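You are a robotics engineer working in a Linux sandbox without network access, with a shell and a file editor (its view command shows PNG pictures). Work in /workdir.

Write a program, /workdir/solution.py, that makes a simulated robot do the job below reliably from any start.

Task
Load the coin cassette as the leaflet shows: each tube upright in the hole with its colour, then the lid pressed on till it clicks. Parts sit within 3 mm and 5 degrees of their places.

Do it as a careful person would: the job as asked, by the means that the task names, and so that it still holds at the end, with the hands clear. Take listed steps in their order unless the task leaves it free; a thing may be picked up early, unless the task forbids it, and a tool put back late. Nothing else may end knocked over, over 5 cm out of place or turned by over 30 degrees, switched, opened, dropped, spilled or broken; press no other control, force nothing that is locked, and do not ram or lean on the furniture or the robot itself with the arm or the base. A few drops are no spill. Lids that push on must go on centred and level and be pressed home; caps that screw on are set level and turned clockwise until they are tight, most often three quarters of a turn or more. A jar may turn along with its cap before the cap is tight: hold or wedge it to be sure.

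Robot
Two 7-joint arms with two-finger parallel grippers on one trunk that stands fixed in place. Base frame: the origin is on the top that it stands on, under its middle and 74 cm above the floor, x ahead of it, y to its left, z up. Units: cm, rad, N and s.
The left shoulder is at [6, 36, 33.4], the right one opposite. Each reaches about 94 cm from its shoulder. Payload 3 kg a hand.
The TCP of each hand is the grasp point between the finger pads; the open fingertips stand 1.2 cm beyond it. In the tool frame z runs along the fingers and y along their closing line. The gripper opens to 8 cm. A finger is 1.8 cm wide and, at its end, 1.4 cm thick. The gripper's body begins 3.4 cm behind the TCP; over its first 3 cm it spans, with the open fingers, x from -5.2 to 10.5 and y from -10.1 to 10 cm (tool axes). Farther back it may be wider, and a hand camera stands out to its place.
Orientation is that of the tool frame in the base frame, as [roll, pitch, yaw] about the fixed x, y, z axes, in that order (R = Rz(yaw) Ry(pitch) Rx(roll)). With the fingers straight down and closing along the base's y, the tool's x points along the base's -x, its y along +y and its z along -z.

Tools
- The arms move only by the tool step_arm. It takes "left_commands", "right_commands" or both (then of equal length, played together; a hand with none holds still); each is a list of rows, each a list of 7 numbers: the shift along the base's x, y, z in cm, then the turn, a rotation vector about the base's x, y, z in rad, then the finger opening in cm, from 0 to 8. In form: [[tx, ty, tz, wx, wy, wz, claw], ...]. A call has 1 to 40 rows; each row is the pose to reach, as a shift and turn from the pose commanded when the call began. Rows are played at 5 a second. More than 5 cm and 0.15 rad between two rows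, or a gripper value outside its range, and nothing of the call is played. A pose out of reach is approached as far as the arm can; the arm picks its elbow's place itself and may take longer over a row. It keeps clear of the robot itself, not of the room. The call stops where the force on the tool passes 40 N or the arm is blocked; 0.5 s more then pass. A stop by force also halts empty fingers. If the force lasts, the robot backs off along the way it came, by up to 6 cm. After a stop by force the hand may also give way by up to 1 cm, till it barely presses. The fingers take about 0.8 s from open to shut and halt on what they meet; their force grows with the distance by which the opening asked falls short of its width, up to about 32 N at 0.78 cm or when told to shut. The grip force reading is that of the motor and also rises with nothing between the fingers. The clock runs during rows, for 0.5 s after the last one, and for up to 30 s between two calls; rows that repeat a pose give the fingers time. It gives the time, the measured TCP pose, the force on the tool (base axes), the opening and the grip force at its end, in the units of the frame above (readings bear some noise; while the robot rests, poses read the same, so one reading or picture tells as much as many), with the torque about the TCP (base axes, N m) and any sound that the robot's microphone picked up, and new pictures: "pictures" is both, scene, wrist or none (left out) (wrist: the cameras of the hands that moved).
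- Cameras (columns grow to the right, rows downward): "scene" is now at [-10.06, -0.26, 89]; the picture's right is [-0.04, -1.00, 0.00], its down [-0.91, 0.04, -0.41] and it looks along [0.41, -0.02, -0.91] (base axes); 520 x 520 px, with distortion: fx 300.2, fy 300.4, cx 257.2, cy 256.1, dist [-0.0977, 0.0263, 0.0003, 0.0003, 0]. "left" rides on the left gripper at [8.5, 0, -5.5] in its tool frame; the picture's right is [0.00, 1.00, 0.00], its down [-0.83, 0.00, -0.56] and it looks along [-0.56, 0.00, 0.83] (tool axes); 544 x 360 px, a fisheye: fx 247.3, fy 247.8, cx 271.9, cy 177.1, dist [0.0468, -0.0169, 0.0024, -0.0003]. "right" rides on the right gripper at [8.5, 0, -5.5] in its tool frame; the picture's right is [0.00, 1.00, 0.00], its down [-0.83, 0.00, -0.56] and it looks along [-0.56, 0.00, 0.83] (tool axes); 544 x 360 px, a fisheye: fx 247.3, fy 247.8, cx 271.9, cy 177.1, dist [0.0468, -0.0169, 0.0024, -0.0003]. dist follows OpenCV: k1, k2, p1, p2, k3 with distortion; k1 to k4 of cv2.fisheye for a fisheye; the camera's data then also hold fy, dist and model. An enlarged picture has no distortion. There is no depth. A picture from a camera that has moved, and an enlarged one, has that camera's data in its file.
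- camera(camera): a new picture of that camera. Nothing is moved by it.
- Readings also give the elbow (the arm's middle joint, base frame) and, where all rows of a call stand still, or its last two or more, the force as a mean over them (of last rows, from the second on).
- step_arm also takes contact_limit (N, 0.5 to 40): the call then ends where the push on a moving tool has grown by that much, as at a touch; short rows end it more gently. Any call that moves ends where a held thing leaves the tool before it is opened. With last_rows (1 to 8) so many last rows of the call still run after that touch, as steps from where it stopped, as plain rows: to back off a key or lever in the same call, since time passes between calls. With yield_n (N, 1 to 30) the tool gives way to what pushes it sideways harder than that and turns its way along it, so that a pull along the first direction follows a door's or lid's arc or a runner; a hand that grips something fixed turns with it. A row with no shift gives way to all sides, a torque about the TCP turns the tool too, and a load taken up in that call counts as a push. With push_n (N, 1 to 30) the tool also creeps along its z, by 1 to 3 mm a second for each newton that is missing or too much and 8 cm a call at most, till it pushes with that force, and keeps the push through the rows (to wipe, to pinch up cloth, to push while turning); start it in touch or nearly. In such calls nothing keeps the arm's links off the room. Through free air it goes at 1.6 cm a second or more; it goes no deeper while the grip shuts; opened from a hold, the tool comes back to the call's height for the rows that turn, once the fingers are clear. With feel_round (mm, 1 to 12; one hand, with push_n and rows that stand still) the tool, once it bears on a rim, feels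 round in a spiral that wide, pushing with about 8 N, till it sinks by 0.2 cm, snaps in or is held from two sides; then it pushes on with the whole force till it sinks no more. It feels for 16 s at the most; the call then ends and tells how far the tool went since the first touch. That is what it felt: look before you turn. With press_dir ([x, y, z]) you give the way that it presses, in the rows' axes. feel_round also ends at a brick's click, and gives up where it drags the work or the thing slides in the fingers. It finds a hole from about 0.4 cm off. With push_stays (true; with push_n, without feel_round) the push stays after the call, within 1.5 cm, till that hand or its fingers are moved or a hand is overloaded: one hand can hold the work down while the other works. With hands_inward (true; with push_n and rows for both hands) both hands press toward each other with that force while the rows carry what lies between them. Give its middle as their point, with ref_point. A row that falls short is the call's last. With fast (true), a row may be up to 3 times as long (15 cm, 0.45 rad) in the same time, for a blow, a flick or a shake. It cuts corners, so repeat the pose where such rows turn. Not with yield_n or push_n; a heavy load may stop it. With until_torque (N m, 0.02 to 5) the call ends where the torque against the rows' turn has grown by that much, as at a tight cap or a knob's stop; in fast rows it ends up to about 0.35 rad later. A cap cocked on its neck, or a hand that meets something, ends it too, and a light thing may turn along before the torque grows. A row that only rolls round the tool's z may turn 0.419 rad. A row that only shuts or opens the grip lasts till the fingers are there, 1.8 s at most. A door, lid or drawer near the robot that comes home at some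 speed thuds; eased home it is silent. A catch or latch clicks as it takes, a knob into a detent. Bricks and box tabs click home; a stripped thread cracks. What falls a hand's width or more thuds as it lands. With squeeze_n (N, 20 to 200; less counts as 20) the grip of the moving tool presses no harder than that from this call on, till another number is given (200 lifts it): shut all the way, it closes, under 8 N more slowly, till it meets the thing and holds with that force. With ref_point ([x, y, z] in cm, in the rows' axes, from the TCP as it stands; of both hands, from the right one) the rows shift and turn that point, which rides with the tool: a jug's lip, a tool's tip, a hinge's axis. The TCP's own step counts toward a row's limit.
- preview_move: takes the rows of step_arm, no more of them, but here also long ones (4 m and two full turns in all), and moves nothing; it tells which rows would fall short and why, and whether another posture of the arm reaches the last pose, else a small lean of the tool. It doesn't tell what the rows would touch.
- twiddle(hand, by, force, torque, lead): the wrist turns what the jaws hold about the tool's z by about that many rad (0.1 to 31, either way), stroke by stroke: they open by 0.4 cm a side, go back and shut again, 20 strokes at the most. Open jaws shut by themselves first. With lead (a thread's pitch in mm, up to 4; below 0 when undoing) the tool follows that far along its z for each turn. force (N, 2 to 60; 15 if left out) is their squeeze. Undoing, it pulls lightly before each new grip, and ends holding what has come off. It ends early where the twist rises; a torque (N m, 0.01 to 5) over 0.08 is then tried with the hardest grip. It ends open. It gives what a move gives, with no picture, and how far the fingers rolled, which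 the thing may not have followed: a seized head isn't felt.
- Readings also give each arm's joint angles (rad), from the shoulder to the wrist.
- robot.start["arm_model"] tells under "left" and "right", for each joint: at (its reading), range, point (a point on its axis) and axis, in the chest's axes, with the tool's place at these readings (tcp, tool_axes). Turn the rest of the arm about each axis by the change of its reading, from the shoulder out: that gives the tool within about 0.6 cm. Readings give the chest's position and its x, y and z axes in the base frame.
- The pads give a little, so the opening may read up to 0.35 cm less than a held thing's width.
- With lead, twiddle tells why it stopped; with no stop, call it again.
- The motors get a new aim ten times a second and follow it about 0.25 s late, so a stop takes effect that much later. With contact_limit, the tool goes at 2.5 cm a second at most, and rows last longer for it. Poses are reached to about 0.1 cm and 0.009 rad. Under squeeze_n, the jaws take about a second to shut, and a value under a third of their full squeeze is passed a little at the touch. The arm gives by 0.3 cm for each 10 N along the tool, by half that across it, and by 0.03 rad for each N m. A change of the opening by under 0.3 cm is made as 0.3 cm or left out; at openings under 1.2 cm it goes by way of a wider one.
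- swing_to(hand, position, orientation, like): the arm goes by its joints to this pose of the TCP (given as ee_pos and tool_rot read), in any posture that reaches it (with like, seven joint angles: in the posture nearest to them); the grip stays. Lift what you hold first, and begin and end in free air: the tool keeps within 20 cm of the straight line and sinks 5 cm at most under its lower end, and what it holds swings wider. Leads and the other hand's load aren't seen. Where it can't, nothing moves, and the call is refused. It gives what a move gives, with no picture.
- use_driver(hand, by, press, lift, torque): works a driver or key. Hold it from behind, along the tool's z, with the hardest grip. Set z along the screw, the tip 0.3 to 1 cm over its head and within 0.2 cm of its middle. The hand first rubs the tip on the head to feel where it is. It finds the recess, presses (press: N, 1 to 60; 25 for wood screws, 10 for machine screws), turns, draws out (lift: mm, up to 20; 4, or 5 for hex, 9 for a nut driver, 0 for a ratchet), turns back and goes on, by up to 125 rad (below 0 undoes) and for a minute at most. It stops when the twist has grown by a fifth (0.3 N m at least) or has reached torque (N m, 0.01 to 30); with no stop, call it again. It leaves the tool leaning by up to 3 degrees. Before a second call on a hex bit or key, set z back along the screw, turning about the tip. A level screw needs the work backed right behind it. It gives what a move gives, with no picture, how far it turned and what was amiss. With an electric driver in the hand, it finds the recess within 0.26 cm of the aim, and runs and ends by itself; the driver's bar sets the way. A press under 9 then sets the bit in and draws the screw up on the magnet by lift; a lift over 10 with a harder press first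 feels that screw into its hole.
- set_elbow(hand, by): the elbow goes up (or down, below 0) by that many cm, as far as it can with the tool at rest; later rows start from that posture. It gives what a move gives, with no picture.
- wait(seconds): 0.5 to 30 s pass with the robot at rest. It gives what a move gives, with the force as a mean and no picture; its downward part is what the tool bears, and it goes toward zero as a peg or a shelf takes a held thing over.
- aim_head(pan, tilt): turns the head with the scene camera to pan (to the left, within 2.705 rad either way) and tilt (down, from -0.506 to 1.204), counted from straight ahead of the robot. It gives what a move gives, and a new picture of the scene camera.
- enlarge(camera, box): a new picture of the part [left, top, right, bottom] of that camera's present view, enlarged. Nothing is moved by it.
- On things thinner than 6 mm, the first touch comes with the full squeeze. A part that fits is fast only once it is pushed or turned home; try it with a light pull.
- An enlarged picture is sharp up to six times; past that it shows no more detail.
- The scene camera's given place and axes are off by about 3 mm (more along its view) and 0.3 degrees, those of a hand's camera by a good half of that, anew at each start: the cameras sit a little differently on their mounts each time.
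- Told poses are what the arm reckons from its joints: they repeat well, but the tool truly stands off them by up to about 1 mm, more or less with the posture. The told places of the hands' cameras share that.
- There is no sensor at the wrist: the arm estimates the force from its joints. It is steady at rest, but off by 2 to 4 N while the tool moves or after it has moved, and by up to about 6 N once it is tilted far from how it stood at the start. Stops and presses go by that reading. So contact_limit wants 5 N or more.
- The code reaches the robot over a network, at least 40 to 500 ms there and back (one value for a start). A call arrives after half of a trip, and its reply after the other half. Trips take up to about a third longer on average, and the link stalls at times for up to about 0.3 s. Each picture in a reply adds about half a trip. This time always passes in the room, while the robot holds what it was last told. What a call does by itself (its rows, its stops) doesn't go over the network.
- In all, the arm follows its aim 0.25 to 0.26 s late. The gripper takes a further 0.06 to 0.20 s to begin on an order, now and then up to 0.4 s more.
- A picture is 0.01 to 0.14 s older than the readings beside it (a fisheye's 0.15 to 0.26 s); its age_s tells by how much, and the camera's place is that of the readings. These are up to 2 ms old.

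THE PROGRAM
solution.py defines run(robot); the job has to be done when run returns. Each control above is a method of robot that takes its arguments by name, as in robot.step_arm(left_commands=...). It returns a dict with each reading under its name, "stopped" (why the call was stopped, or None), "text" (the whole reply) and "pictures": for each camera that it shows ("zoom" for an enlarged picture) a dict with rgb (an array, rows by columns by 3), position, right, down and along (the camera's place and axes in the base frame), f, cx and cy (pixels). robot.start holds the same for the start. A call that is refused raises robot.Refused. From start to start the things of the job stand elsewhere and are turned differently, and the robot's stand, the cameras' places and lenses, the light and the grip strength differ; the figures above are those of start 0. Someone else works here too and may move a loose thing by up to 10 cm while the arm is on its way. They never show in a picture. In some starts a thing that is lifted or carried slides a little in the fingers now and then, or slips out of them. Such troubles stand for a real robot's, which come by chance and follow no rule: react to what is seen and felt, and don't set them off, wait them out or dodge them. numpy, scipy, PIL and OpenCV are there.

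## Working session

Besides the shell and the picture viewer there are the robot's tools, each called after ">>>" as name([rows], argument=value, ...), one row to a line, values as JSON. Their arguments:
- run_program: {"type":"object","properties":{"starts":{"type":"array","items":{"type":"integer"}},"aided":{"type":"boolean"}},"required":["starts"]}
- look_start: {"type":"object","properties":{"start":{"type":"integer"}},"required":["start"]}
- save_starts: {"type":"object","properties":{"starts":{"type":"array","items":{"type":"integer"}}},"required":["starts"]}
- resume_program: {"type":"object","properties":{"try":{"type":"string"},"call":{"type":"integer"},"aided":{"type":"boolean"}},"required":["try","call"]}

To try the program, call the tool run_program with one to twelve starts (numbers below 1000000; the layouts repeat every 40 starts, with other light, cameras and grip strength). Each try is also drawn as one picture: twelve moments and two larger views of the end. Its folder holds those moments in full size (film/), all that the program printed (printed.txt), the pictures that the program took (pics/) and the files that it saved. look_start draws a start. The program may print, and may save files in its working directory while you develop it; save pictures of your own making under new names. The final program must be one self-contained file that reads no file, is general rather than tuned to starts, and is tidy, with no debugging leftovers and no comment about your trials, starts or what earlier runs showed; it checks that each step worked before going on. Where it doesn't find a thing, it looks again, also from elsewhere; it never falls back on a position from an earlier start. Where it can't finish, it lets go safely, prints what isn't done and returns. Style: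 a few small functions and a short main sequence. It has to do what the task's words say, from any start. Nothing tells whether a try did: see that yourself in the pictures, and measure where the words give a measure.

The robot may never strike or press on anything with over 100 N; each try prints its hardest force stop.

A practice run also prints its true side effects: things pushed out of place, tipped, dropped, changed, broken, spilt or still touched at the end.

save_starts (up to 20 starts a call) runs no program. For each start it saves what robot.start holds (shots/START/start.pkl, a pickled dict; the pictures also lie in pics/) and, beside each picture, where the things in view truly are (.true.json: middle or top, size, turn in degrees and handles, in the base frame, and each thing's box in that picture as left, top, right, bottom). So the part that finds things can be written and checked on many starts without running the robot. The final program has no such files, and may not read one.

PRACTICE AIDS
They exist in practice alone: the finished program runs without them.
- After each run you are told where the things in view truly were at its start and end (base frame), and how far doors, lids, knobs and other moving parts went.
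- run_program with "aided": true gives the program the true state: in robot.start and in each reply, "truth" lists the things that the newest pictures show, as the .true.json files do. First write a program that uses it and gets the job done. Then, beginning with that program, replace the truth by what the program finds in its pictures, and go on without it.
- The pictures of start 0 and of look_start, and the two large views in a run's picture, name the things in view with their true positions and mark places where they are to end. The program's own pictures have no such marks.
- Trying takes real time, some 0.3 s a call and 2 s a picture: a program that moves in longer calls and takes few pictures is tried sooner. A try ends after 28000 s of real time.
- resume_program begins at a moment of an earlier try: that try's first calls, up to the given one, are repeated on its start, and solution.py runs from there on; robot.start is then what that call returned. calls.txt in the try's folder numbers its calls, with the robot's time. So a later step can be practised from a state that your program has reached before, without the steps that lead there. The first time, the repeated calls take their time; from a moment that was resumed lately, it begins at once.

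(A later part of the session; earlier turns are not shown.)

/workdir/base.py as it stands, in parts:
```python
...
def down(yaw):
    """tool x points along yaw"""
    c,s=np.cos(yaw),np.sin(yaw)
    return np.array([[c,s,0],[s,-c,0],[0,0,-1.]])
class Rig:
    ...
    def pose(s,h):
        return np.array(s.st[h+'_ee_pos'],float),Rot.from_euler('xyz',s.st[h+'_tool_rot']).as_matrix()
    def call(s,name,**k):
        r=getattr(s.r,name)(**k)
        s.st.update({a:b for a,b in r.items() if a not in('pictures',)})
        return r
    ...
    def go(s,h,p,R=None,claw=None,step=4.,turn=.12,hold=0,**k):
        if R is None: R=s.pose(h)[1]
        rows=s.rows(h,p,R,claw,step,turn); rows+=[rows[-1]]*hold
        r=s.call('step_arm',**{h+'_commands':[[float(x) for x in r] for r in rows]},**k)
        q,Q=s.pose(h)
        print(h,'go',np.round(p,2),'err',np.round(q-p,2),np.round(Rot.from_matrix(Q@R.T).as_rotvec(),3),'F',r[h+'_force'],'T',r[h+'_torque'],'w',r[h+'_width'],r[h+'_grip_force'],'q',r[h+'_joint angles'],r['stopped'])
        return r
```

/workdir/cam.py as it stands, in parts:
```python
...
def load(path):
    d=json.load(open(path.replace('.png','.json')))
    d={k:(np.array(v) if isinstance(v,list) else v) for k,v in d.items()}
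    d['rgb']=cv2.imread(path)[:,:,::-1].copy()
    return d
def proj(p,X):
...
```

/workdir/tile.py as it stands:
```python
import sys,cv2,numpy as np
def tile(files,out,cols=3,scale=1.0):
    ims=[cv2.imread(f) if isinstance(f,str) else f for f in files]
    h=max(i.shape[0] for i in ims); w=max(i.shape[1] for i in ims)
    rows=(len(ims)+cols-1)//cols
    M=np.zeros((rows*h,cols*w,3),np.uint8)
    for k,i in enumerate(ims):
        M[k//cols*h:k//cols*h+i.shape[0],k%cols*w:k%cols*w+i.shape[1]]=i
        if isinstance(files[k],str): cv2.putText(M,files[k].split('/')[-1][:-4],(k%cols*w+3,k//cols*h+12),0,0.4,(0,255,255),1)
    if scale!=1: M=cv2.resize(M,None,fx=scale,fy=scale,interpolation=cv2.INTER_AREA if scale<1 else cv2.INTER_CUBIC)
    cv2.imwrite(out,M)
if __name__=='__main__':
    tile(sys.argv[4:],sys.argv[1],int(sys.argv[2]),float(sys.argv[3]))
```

View /workdir/v/a.png

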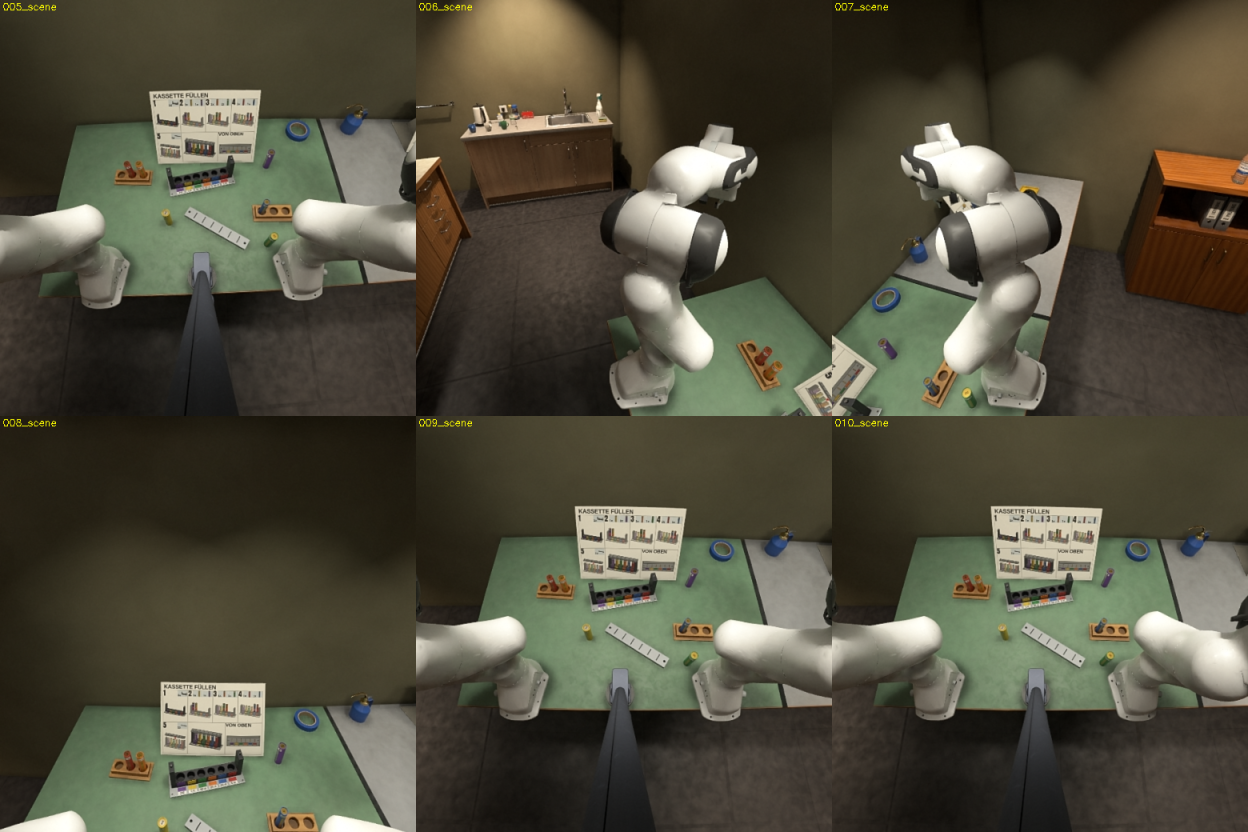

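```bash
cd /workdir
cat > exp3.py <<'E'
def run(robot):
    g=Rig(robot)
    import builtins
    g.go('right',[60,-36,42]); g.go('left',[35,70,45],down(np.radians(-130)))
    g.go('right',[35,-10,35])
    def look(c,yaw,z,box,back=0):
        a=np.radians(yaw); p=np.array([c[0]+back*np.cos(a),c[1]+back*np.sin(a),z])
        g.go('right',p,down(a),hold=1); robot.enlarge(camera='right',box=box)
    F=(40.1,-1)
    B=[110,20,434,300]
    for yaw,z,b in((191,24,3),(145,24,2),(101,26,-2),(101,18,-4),(145,18,0),(191,18,4),(235,24,2),(281,26,-2),(281,18,-4),(330,28,-4)):
        look(F,yaw,z,B,b)
    L=(18.9,-6.2)
    g.go('right',[25,-6,28],down(np.radians(330)))
    for yaw,z,b in((327,16,0),(280,16,0),(237,16,-3),(147,16,-3),(100,16,0),(57,16,0),(57,9,0)):
        look(L,yaw,z,B,b)
    g.go('right',[20,-6,20]); g.go('right',[22,12,20],down(np.radians(100)))
    for yaw,z,b in((100,15,0),(190,15,0),(280,15,0)):
        look((22,12.2),yaw,z,[200,60,344,240],b)
    g.go('right',[22,12.2,30],down(np.radians(180)))
    # hand seen from the other hand
    g.go('right',[35,-5,35],down(np.radians(180)))
    g.go('left',[45,45,45],down(np.radians(180)))
    g.go('left',[45,35,45],down(np.radians(250)))
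    R=down(np.radians(270))@Rot.from_euler('y',1.57).as_matrix()
    Rl=down(np.radians(90))@Rot.from_euler('y',-1.0).as_matrix()
    g.go('left',[45,35,45],down(np.radians(150)))
    g.go('left',[33,25,42],Rl,hold=2); robot.enlarge(camera='left',box=[130,20,410,300])
    g.go('right',[35,-5,35],down(np.radians(90)),hold=2); robot.enlarge(camera='left',box=[130,20,410,300])
    g.go('right',[35,-5,35],down(np.radians(180)),claw=2.7,hold=5); robot.enlarge(camera='left',box=[130,20,410,300])
    robot.enlarge(camera='right',box=[170,160,374,360])
E
cat base.py exp3.py > solution.py
```

```text
(no output)
```

>>> run_program(starts=[0])

```text
start 0: the program ran to its end; ended at 78 s after 58 calls; force stops 0; side effects: none; picture: runs/007_start0/film.png
truly, at the start (base frame, cm): cassette frame middle [40.1, -1.0, 6.4], turned -79.0 degrees; two euro tube middle [46.9, -29.9, 5.3], turned 19.0 degrees; one euro tube middle [22.0, 12.2, 5.3], turned 63.0 degrees; fifty cent tube middle [12.0, -25.4, 5.3], turned 38.0 degrees; twenty cent tube middle [42.7, 23.2, 6.0], turned -66.0 degrees; ten cent tube middle [24.5, -24.4, 6.0], turned -101.0 degrees; five cent tube middle [43.0, 28.0, 6.0], turned -77.0 degrees; cassette lid middle [18.9, -6.2, 0.8], turned -123.0 degrees; masking tape middle [65.8, -48.0, 1.3], turned -90.0 degrees; tube stand middle [43.0, 28.0, 1.4], turned -94.0 degrees; leaflet middle [58.9, -3.5, 13.3], turned -91.0 degrees; oil can middle [66.8, -72.0, 9.3], turned -70.0 degrees
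truly, at the end (base frame, cm): cassette frame middle [40.1, -1.0, 6.4], turned -79.0 degrees; two euro tube middle [46.9, -29.9, 5.3], turned 19.0 degrees; one euro tube middle [22.0, 12.2, 5.3], turned 63.0 degrees; fifty cent tube middle [12.0, -25.4, 5.3], turned 38.0 degrees; twenty cent tube middle [42.7, 23.2, 6.0], turned -66.0 degrees; ten cent tube middle [24.5, -24.4, 6.0], turned -101.0 degrees; five cent tube middle [43.0, 28.0, 6.0], turned -77.0 degrees; cassette lid middle [18.9, -6.2, 0.8], turned -123.0 degrees; leaflet middle [58.9, -3.5, 13.3], turned -91.0 degrees; tube stand middle [43.0, 28.0, 1.4], turned -94.0 degrees; tube stand middle [24.4, -29.2, 1.4], turned -92.0 degrees
] None
right go [18.9 -6.2  9. ] err [ 1.91 -1.05  6.8 ] [0.016 0.014 1.25 ] F [0.0, 1.6, 1.2] T [-0.33, -0.1, 0.14] w 8.0 0.0 q [-1.812, 0.339, 2.852, 2.955, -0.154, 0.522, 2.086] None
right go [20 -6 20] err [ 0.7  -0.67 -2.12] [0.01  0.015 0.008] F [0.1, 0.2, -0.5] T [-0.32, -0.02, 0.02] w 8.0 0.1 q [-1.792, 0.401, 2.841, 2.932, -0.14, 0.602, 2.075] None
right go [22 12 20] err [ -1.14 -17.8   -2.14] [0.025 0.038 0.483] F [-0.7, -0.3, 0.3] T [-0.12, -0.13, 0.19] w 8.0 0.0 q [-1.775, 0.37, 2.833, 2.906, -0.115, 0.6, 2.087] None
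right go [22.  12.2 15. ] err [ -0.82 -16.77   2.66] [0.027 0.046 0.46 ] F [-0.6, -0.8, -0.2] T [-0.03, -0.19, 0.02] w 8.0 0.2 q [-1.754, 0.319, 2.824, 2.868, -0.082, 0.588, 2.091] None
right go [22.  12.2 15. ] err [-0.04  0.01 -0.03] [-0.003  0.009  0.   ] F [-2.0, 0.1, -1.5] T [-0.22, -0.22, 0.08] w 8.0 0.0 q [-1.194, -0.237, 2.461, 2.361, 0.271, 0.618, 0.883] None
right go [22.  12.2 15. ] err [ 0.04 -0.06 -0.02] [0.006 0.009 0.001] F [-0.7, -1.7, -1.1] T [-0.07, -0.09, 0.17] w 8.0 0.0 q [-1.213, -0.23, 2.477, 2.368, 0.265, 0.604, -0.689] None
right go [22.  12.2 30. ] err [0.01 0.07 0.09] [-0.006 -0.002 -0.002] F [-1.3, -1.3, -1.2] T [0.09, -0.1, 0.06] w 8.0 0.1 q [-0.963, 0.129, 2.234, 2.244, -0.127, 0.986, 1.347] None
right go [35 -5 35] err [-0.04 -0.06 -0.1 ] [0.002 0.007 0.002] F [0.4, -0.4, 0.9] T [-0.07, -0.07, -0.01] w 8.0 0.2 q [-1.347, 0.616, 2.281, 2.407, -0.48, 1.213, 1.215] None
left go [45 45 45] err [ 0.07 -0.01 -0.01] [ 0.002  0.004 -0.   ] F [0.0, 1.5, 1.0] T [-0.17, 0.07, -0.02] w 8.0 0.1 q [-0.154, -0.501, -0.058, 2.267, -0.03, 1.379, -0.197] None
left go [45 35 45] err [-0.11 -0.02 -0.02] [ 0.005 -0.006  0.004] F [-1.6, 0.0, -0.2] T [0.02, -0.04, -0.05] w 8.0 0.2 q [-0.321, -0.569, 0.274, 2.3, 0.145, 1.389, 1.112] None
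left go [45 35 45] err [0.06 0.03 0.  ] [ 0.001  0.002 -0.007] F [0.1, 0.3, 0.4] T [-0.06, -0.03, -0.01] w 8.0 0.1 q [0.047, -0.534, -0.017, 2.293, -0.01, 1.384, -0.497] None
left go [33 25 42] err [-0.05  0.03  0.04] [0.005 0.004 0.004] F [1.3, -0.7, 1.3] T [0.59, -0.33, -0.26] w 8.0 0.2 q [0.482, -1.098, -0.534, 2.84, 0.548, 1.187, -1.569] None
right go [35 -5 35] err [ 0.16 -0.03 -0.04] [0.003 0.005 0.412] F [-1.2, -0.8, 0.3] T [-0.16, -0.09, 0.11] w 8.0 0.1 q [-2.014, 0.4, 2.852, 2.424, -0.119, 1.108, 2.072] None
right go [35 -5 35] err [ 0.02 -0.06  0.08] [-0.001 -0.001  0.002] F [0.2, 0.1, -0.3] T [-0.23, 0.02, 0.03] w 2.66 0.0 q [-1.522, 0.529, 2.423, 2.416, -0.37, 1.164, 1.124] None
```

```bash
cd /workdir; R=$(ls -d runs/* | tail -1); echo $R; grep -v None$ $R/printed.txt | cut -c1-330; ls $R/pics/*zoom.png | xargs -n1 basename | tr '\n' ' '; python3 tile.py v/a.png 5 0.5 $(ls $R/pics/*zoom.png | head -20);  python3 tile.py v/b.png 2 1 $(ls $R/pics/*zoom.png | tail -4)
```

```text
runs/007_start0
006_zoom.png 008_zoom.png 011_zoom.png 013_zoom.png 015_zoom.png 018_zoom.png 020_zoom.png 022_zoom.png 025_zoom.png 027_zoom.png 031_zoom.png 033_zoom.png 035_zoom.png 038_zoom.png 040_zoom.png 042_zoom.png 044_zoom.png 049_zoom.png 051_zoom.png 054_zoom.png 064_zoom.png 066_zoom.png 069_zoom.png 070_zoom.png 
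```

View /workdir/v/a.png

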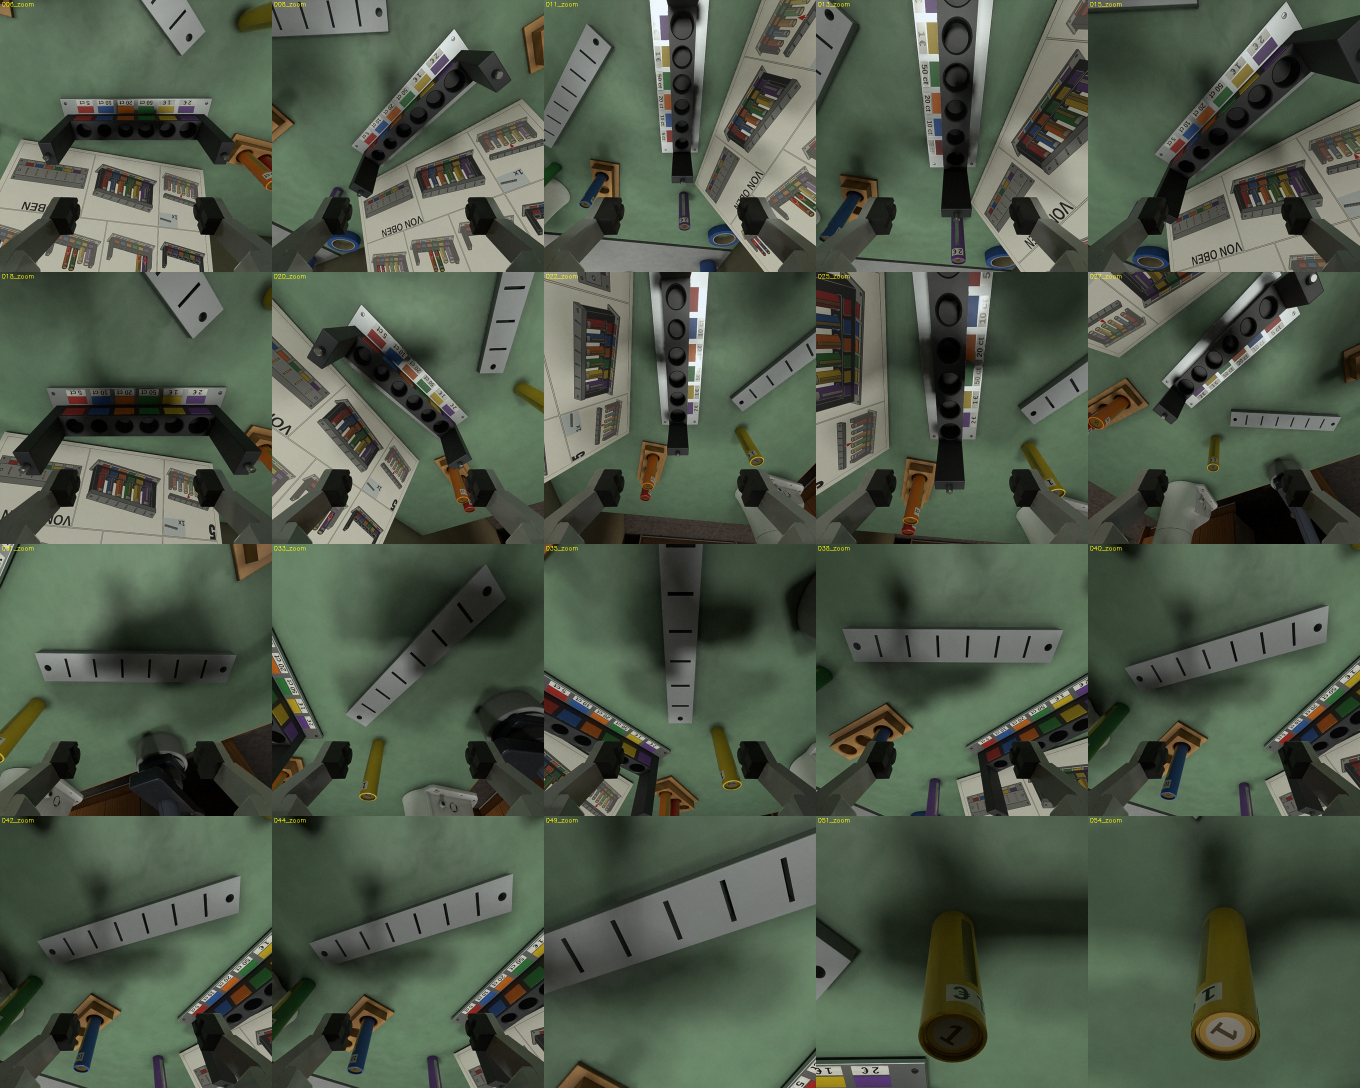

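View /workdir/v/b.png

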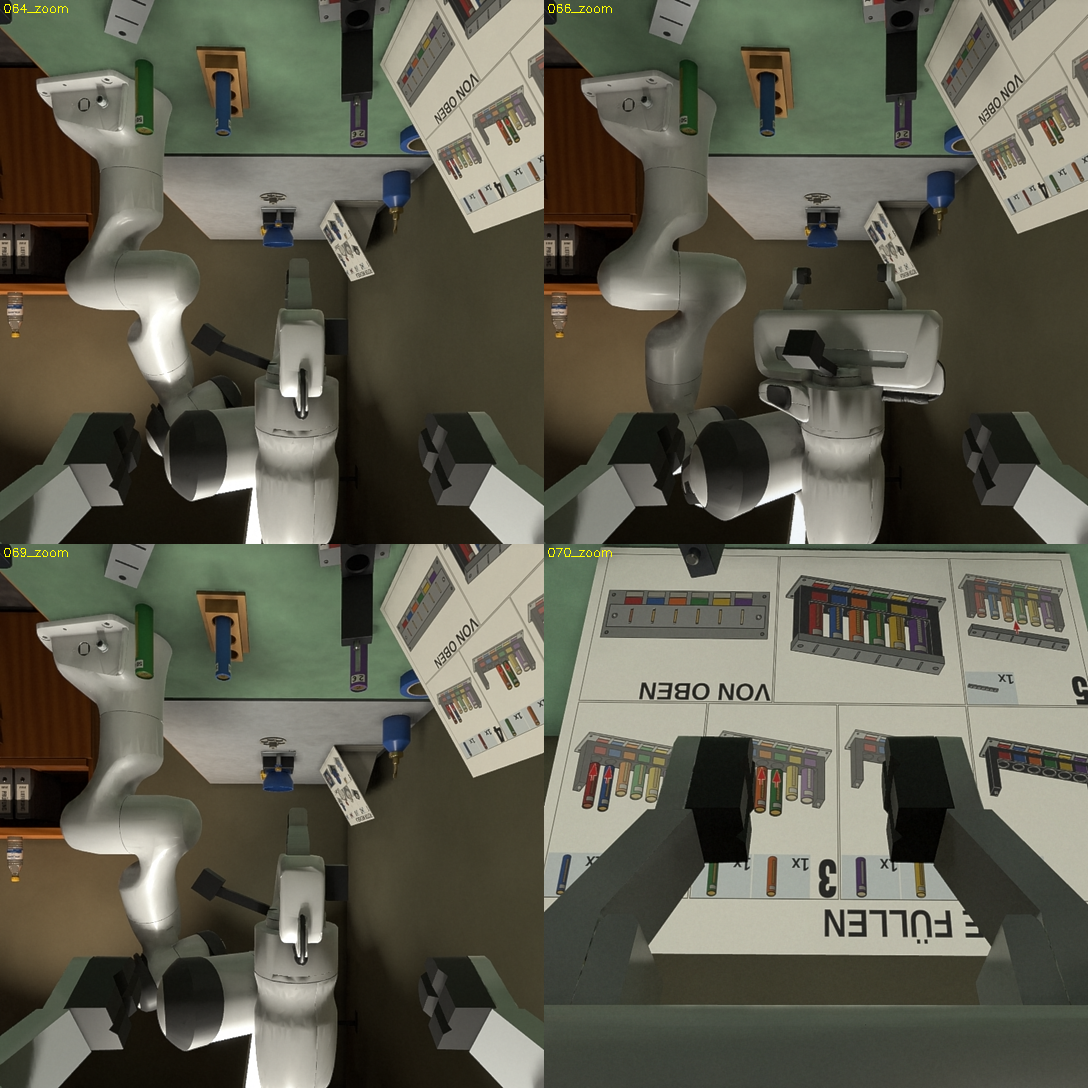

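```bash
cd /workdir; cat > bundle.py <<'E'
from cam import *
import glob,sys
from scipy.optimize import least_squares
from scipy.spatial.transform import Rotation as Rot
from scipy.ndimage import map_coordinates
def line(a,b,n):
    a,b=np.array(a,float),np.array(b,float); t=(np.arange(n)+.5)/n
    return a+np.outer(t*.9+.05,b-a),np.tile((b-a)/np.linalg.norm(b-a),(n,1))
def rectl(x0,x1,y0,y1,z,nx,ny):
    return [line((x0,y0,z),(x1,y0,z),nx),line((x1,y0,z),(x1,y1,z),ny),line((x1,y1,z),(x0,y1,z),nx),line((x0,y1,z),(x0,y0,z),ny)]
def circ(x,y,z,r,n):
    t=np.arange(n)*2*np.pi/n
    return np.c_[x+r*np.cos(t),y+r*np.sin(t),z+0*t],np.c_[-np.sin(t),np.cos(t),0*t]
F0=dict(L=14,W=4.4,zp=.5,pitch=3.8,ph=1.5,y0=-2.95,y1=-1.65,yc=.5,bw=1.9,zb=4.0,r0=1.65,r1=1.53,r2=1.58,r3=1.48,r4=1.36,r5=1.42,xi=11.4,xo=13.4,pw=1.9,zt=11.7,xp=12.4,rp=.3,zq=12.85,sx=13.2,sy=3.6)
def frame(d):
    E=rectl(-d['L'],d['L'],-d['W'],d['W'],d['zp'],30,10)
    for k in range(6):
        x=(k-2.5)*d['pitch']
        E+=rectl(x-d['ph'],x+d['ph'],d['y0'],d['y1'],d['zp'],5,3)
        E.append(circ(x,d['yc'],d['zb'],d[f'r{k}'],20))
    E+=rectl(-d['xi'],d['xi'],d['yc']-d['bw'],d['yc']+d['bw'],d['zb'],30,4)
    for s in(-1,1):
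        E+=rectl(s*d['xi'],s*d['xo'],d['yc']-d['pw'],d['yc']+d['pw'],d['zt'],5,8)
        E.append(circ(s*d['xp'],d['yc'],d['zq'],d['rp'],10))
        for t in(-1,1):
            E.append(circ(s*d['sx'],t*d['sy'],d['zp'],.3,8))
            for x in('xi','xo'): E.append(line((s*d[x],d['yc']+t*d['pw'],4.5),(s*d[x],d['yc']+t*d['pw'],11.4),8))
    return np.vstack([e[0] for e in E]),np.vstack([e[1] for e in E])
FB=[((-13.3,-1.3,0),(13.3,2.3,3.9)),((11.5,-1.3,0),(13.3,2.3,11.6)),((-13.3,-1.3,0),(-11.5,2.3,11.6))]
L0=dict(L=13.4,W=2.1,z=1.6,pitch=3.8,sw=.15,s0=1.35,s1=1.35,s2=1.35,s3=1.35,s4=1.35,s5=1.35,xp=12.4,rp=.45)
def lid(d):
    E=rectl(-d['L'],d['L'],-d['W'],d['W'],d['z'],30,8)
    for k in range(6):
        x=(k-2.5)*d['pitch']; E+=rectl(x-d['sw'],x+d['sw'],-d[f's{k}'],d[f's{k}'],d['z'],1,6)
    for s in(-1,1): E.append(circ(s*d['xp'],0,d['z'],d['rp'],14))
    return np.vstack([e[0] for e in E]),np.vstack([e[1] for e in E])
def fix(p,c):
    q=dict(p);A=np.array([p['right'],p['down'],p['along']]);u,_,v=np.linalg.svd(A);A=u@v
    q['position']=p['position']+c[:3]@A; A=Rot.from_rotvec(c[3:]).as_matrix().T@A
    q['right'],q['down'],q['along']=A; return q
def hidden(P,c,boxes):
    h=np.zeros(len(P),bool);d=c-P
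    for lo,hi in boxes:
        a=(np.array(lo)-P)/(d+1e-9);b=(np.array(hi)-P)/(d+1e-9)
        t0=np.minimum(a,b).max(1);t1=np.maximum(a,b).min(1);h|=(t1>t0)&(t1>0)&(t0<1)
    return h
def run(files,model,d0,pose,boxes,fixed=()):
    pics=[load(f) for f in files]
    for p in pics: p['g']=cv2.GaussianBlur(np.sqrt(p['rgb'].astype(np.float32)),(0,0),.7)
    keys=[k for k in d0 if k not in fixed];n=len(keys)
    x=np.r_[[d0[k] for k in keys],pose,np.zeros(6),np.zeros(6*len(pics))];x0=x.copy()
    def pts(x):
        P,T=model({**d0,**dict(zip(keys,x))});R=Rot.from_euler('z',x[n+2]).as_matrix();o=np.r_[x[n:n+2],0]
        return P,P@R.T+o,T@R.T,R,o,[fix(p,x[n+3:n+9]+x[n+9+6*i:n+15+6*i]) for i,p in enumerate(pics)]
    for w in(8,6,4,3,2,2,2):
        P,X,T,R,o,Q=pts(x);M=[]
        for q in Q:
            uv=proj(q,X);t=proj(q,X+.01*T)-uv;t/=np.linalg.norm(t,axis=1)[:,None];N=t[:,::-1]*[1,-1]
            s=np.arange(-w-.5,w+.6,.25);S=uv[:,None]+s[None,:,None]*N[:,None]
            v=sum(np.stack([map_coordinates(q['g'][...,c],((S+k*t[:,None])[...,1],(S+k*t[:,None])[...,0]),order=1) for c in range(3)],-1) for k in(-1,0,1))/3
            G=np.linalg.norm(v[:,4:]-v[:,:-4],axis=2);s=s[2:-2];j=(G*np.exp(-.5*(s/w)**2)).argmax(1)
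            ok=(G[np.arange(len(j)),j]>.35)&(j>0)&(j<len(s)-1)&(uv>8).all(1)&(uv<535).all(1)&~hidden(P,(q['position']-o)@R,boxes)
            M.append((ok,uv+s[j][:,None]*N,N))
        def res(x):
            P,X,T,R,o,Q=pts(x)
            return np.concatenate([((proj(q,X[ok])-u[ok])*N[ok]).sum(1) for q,(ok,u,N) in zip(Q,M)]+[(x[:n]-x0[:n])/.3,(x[n+9:].reshape(-1,6)/([.01]*3+[.0003]*3)).ravel()*.3])
        r=least_squares(res,x,loss='soft_l1',f_scale=.3,max_nfev=8,x_scale='jac');x=r.x
    print('median res',np.median(abs(r.fun)));print({k:round(float(v),3) for k,v in zip(keys,x)});print('pose',x[n:n+2],np.degrees(x[n+2]),'cam',x[n+3:n+9].round(4));print(x[n+9:].reshape(-1,6).std(0).round(4))
    return pts(x)
if __name__=='__main__':
    Z=sorted(glob.glob('runs/007_start0/pics/*zoom.png'))
    D='runs/005_start0/pics/'
    P,X,T,R,o,Q=run(Z[:10]+[D+f'{k:03d}_zoom.png' for k in(9,10,11,13,14,15)],frame,F0,(40.1,-1,np.radians(-79)),FB)
    out=[]
    for q in (Q[4],Q[8],Q[12],Q[14],Q[15],Q[1]):
        im=(255*(q['rgb']/255.)**.6).astype(np.uint8)[:,:,::-1].copy()
        for u in proj(q,X[~hidden(P,(q['position']-o)@R,FB)]): 
            if (abs(u)<2000).all(): cv2.circle(im,tuple(int(round(a*16)) for a in u),16,(0,0,255),-1,cv2.LINE_AA,4)
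        out.append(im)
    from tile import tile; tile(out,'v/a.png',3)
    run(Z[10:15]+[D+'019_zoom.png',Z[17]],lid,L0,(18.9,-6.2,np.radians(-123)),[],('z',))
E
time python3 bundle.py
```

```text
median res 0.24509851592146512
{'L': 13.869, 'W': 4.329, 'zp': 0.684, 'pitch': 3.79, 'ph': 1.499, 'y0': -2.992, 'y1': -1.692, 'yc': 0.414, 'bw': 1.938, 'zb': 4.012, 'r0': 1.519, 'r1': 1.39, 'r2': 1.442, 'r3': 1.342, 'r4': 1.21, 'r5': 1.294, 'xi': 11.414, 'xo': 13.114, 'pw': 1.877, 'zt': 11.691, 'xp': 12.241, 'rp': 0.398, 'zq': 12.628, 'sx': 13.498, 'sy': 4.018}
pose [40.11961955 -0.92866112] -78.79464801797573 cam [-0.0562 -0.0081 -0.1989  0.0031  0.0004 -0.0013]
[0.0119 0.031  0.0557 0.0024 0.0004 0.0011]
median res 0.039616929911414175
{'L': 13.352, 'W': 2.078, 'pitch': 3.792, 'sw': 0.162, 's0': 1.375, 's1': 1.373, 's2': 1.373, 's3': 1.379, 's4': 1.376, 's5': 1.378, 'xp': 12.262, 'rp': 0.443}
pose [18.90990013 -6.14869605] -123.69741384802711 cam [ 0.038  -0.0615 -0.3291 -0.0016 -0.0055  0.0067]
[0.0127 0.0203 0.0389 0.0002 0.0004 0.0012]
real	0m18.319s
user	0m26.367s
sys	0m0.416s
```

View /workdir/v/a.png

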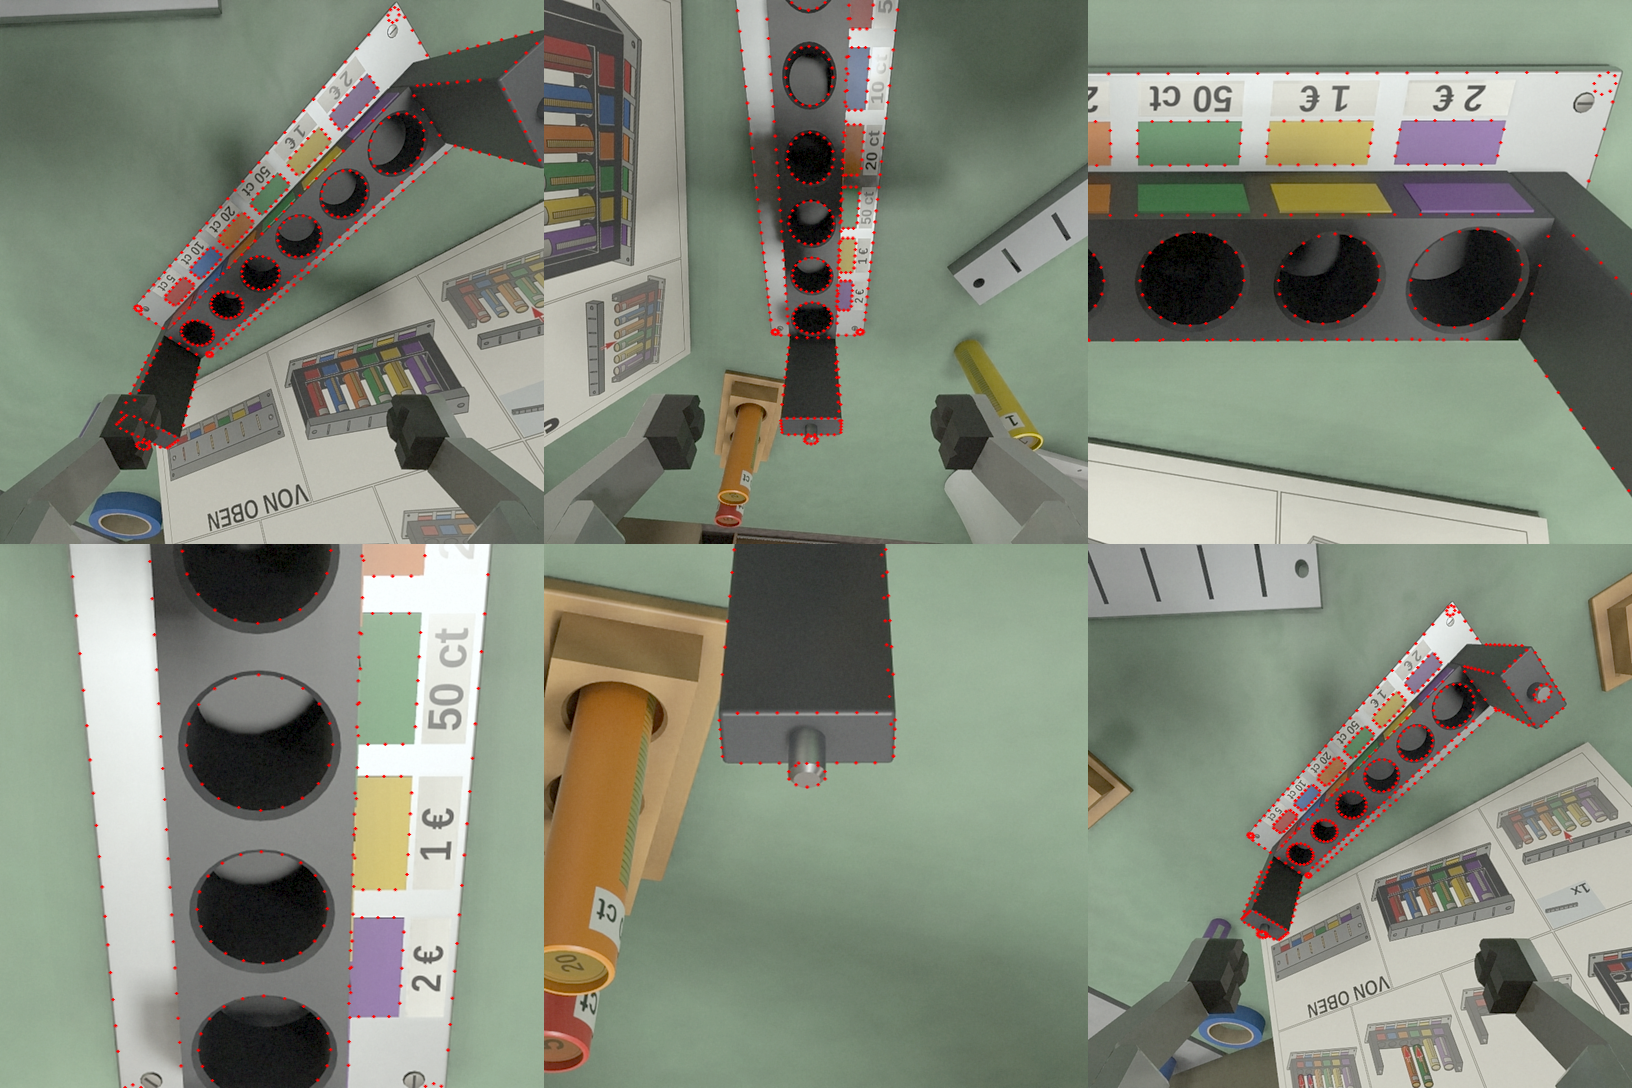

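```bash
cd /workdir
cat > exp4.py <<'E'
def run(robot):
    g=Rig(robot); h='right'
    a=np.radians(-78.8); ex=np.array([np.cos(a),np.sin(a),0]); ey=np.array([-np.sin(a),np.cos(a),0]); o=np.array([40.12,-.93,0])+.41*ey
    Z=np.array([0,0,1.])
    g.go('right',[60,-36,36]); g.go('left',[35,70,45],down(np.radians(-130)))
    g.go(h,[46.9,-29.9,25],down(np.radians(200)))
    g.go(h,[46.9,-29.9,14],hold=1); robot.enlarge(camera=h,box=[150,60,394,360])
    g.go(h,[46.9,-29.9,9.0],step=2,hold=1); robot.enlarge(camera=h,box=[150,60,394,360])
    r=g.call('wait',seconds=1); print(r[h+'_force'])
    g.go(h,[46.9,-29.9,9.0],claw=0,hold=0); robot.enlarge(camera=h,box=[150,60,394,360])
    g.go(h,[46.9,-29.9,24],step=2); robot.enlarge(camera=h,box=[150,60,394,360])
    r=g.call('wait',seconds=1); print(r[h+'_force'])
    R=down(a); H=o-9.5*ex
    g.go(h,H+23*Z,R,hold=1); robot.enlarge(camera=h,box=[130,20,414,360])
    for off in(.15*ey,.25*ey,.15*ex,.25*ex,.4*ex,0*ex):
        print('off',off)
        g.go(h,H+off+13.8*Z,R,step=2); g.go(h,H+off+13.8*Z,R)
        r=g.go(h,H+off+11*Z,R,step=.5,contact_limit=8)
    print(r['text'][-300:])
    robot.enlarge(camera=h,box=[130,20,414,360])
    r=g.go(h,H+9.3*Z,R,step=.5,contact_limit=8)
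    robot.enlarge(camera=h,box=[130,20,414,360])
    g.go(h,g.pose(h)[0],R,claw=4.5)
    g.go(h,H+16*Z,R,step=2); robot.enlarge(camera=h,box=[130,20,414,360])
    g.go(h,H+22*Z,R)
    L=np.array([18.91,-6.15,0]); RL=down(np.radians(-123.7))
    g.go(h,L+22*Z,RL,claw=6.5); g.go(h,L+6*Z,RL); g.go(h,L+1.45*Z,RL,step=1,contact_limit=8); robot.enlarge(camera=h,box=[100,0,444,360])
    g.go(h,L+1.45*Z,RL,claw=0); g.go(h,L+17*Z,RL,step=2,pictures='wrist'); robot.enlarge(camera=h,box=[100,0,444,360])
    g.go(h,o-8*ey+17*Z,R,hold=1,pictures='wrist'); robot.enlarge(camera=h,box=[100,0,444,360])
    g.go(h,o+17*Z,R); 
    for off in(.3*ey,.15*ex,0*ex):
        print('off',off)
        g.go(h,o+off+15*Z,R); g.go(h,o+off+15*Z,R)
        r=g.go(h,o+off+12.5*Z,R,step=.3,contact_limit=8); print([l for l in r['text'].split('\n') if 'sound' in l or 'click' in l])
    robot.enlarge(camera='scene',box=[200,170,300,260])
    r=g.call('step_arm',right_commands=[[0,0,0,0,0,0,0]]*15,push_n=28); print(r['text'], r.keys())
    robot.enlarge(camera='scene',box=[200,170,300,260])
    g.go(h,g.pose(h)[0],R,claw=6.5)
    g.go(h,o+20*Z,R,step=2); robot.enlarge(camera=h,box=[100,0,444,360])
    g.go(h,[35,-45,40],down(np.radians(200)))
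    robot.enlarge(camera='scene',box=[200,170,300,260])
E
cat base.py exp4.py > solution.py
```

```text
(no output)
```

>>> run_program(starts=[0])

```text
start 0: the program ran to its end; ended at 81 s after 67 calls; force stops 0; side effects: none; picture: runs/008_start0/film.png
truly, at the start (base frame, cm): cassette frame middle [40.1, -1.0, 6.4], turned -79.0 degrees; two euro tube middle [46.9, -29.9, 5.3], turned 19.0 degrees; one euro tube middle [22.0, 12.2, 5.3], turned 63.0 degrees; fifty cent tube middle [12.0, -25.4, 5.3], turned 38.0 degrees; twenty cent tube middle [42.7, 23.2, 6.0], turned -66.0 degrees; ten cent tube middle [24.5, -24.4, 6.0], turned -101.0 degrees; five cent tube middle [43.0, 28.0, 6.0], turned -77.0 degrees; cassette lid middle [18.9, -6.2, 0.8], turned -123.0 degrees; masking tape middle [65.8, -48.0, 1.3], turned -90.0 degrees; tube stand middle [43.0, 28.0, 1.4], turned -94.0 degrees; leaflet middle [58.9, -3.5, 13.3], turned -91.0 degrees; oil can middle [66.8, -72.0, 9.3], turned -70.0 degrees
truly, at the end (base frame, cm): cassette frame middle [40.2, -1.0, 6.4], turned -79.0 degrees; two euro tube middle [38.7, 8.4, 6.5], turned 98.0 degrees; one euro tube middle [22.0, 12.2, 5.3], turned 63.0 degrees; fifty cent tube middle [12.0, -25.4, 5.3], turned 38.0 degrees; twenty cent tube middle [42.7, 23.2, 6.0], turned -66.0 degrees; ten cent tube middle [24.5, -24.4, 6.0], turned -101.0 degrees; five cent tube middle [43.0, 28.0, 6.0], turned -77.0 degrees; cassette lid middle [40.5, -0.9, 12.7], turned -79.0 degrees; tube stand middle [24.4, -29.2, 1.4], turned -92.0 degrees
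, 0.11] w 4.16 31.9 q [0.342, 0.161, 0.442, 2.423, -0.127, 0.578, -0.883] None
right go [40.52 -0.85 15.  ] err [-0.05  0.01  0.02] [-0.     0.001 -0.005] F [-0.1, 0.7, -0.5] T [-0.25, -0.01, 0.1] w 4.16 31.5 q [0.344, 0.159, 0.442, 2.423, -0.126, 0.578, -0.876] None
right go [40.52 -0.85 12.5 ] err [0.06 0.04 0.96] [ 0.    -0.002 -0.007] F [-0.3, -0.4, 0.9] T [-0.09, 0.03, 0.16] w 4.16 31.9 q [0.351, 0.201, 0.428, 2.423, -0.162, 0.541, -0.848] stopped in row 8 (right hand): the force on the tool changed by as much as was asked; the commanded pose now lies on the row's line, as far along as the tool got
[]
t: 73.7
left_ee_pos: [35.1, 69.99, 44.98]
left_tool_rot: [-3.141, -0.002, -2.271]
left_force: [-0.8, -0.1, -0.3]
left_mean force: [-0.76, -0.13, -0.36]
left_torque: [0.01, 0.0, 0.06]
left_width: 8.0
left_grip_force: 0.0
left_joint angles: [-0.496, -0.375, -0.311, 2.142, -0.115, 1.363, 0.11]
left_elbow: [1.0, 36.2, 65.69]
right_ee_pos: [40.55, -0.82, 13.35]
right_tool_rot: [-3.139, 0.0, -1.38]
right_force: [-7.8, -8.3, 28.3]
right_mean force: [-7.22, -7.42, 25.41]
right_torque: [-0.15, 0.29, -0.03]
right_width: 4.16
right_grip_force: 31.5
right_joint angles: [0.351, 0.204, 0.428, 2.423, -0.166, 0.538, -0.848]
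right_elbow: [17.79, -28.1, 62.8]
right joints allow a turn about the tool's z of: [3.142, -3.316]
chest position: [-0.02, 0.0, 33.4]
chest axes: [[1.0, 0.0, 0.0004], [0.0, 1.0, 0.0], [-0.0004, 0.0, 1.0]]
head pan, tilt: [-0.044, 1.15]
heard: snap dict_keys(['stopped', 'text', 't', 'left_ee_pos', 'left_tool_rot', 'left_force', 'left_mean force', 'left_torque', 'left_width', 'left_grip_force', 'left_joint angles', 'left_elbow', 'right_ee_pos', 'right_tool_rot', 'right_force', 'right_mean force', 'right_torque', 'right_width', 'right_grip_force', 'right_joint angles', 'right_elbow', "right joints allow a turn about the tool's z of", 'chest position', 'chest axes', 'head pan, tilt', 'heard', 'pictures'])
right go [40.55 -0.82 13.35] err [-0.01  0.02 -1.13] [ 0.    -0.002  0.002] F [0.1, 0.7, 0.3] T [-0.34, -0.07, 0.06] w 6.46 0.1 q [0.358, 0.234, 0.417, 2.423, -0.194, 0.511, -0.836] None
right go [40.52 -0.85 20.  ] err [-0.01 -0.07  0.11] [ 0.    -0.002  0.003] F [-0.5, 0.0, 0.1] T [-0.17, -0.06, 0.06] w 6.46 0.1 q [0.321, 0.035, 0.471, 2.407, -0.024, 0.703, -0.958] None
right go [ 35 -45  40] err [-0.05  0.02 -0.03] [ 0.011 -0.006 -0.001] F [-0.5, 1.4, -0.4] T [-0.42, 0.06, 0.19] w 6.46 0.1 q [-0.262, -0.833, -0.037, 2.618, -0.016, 1.354, -0.63] None
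```

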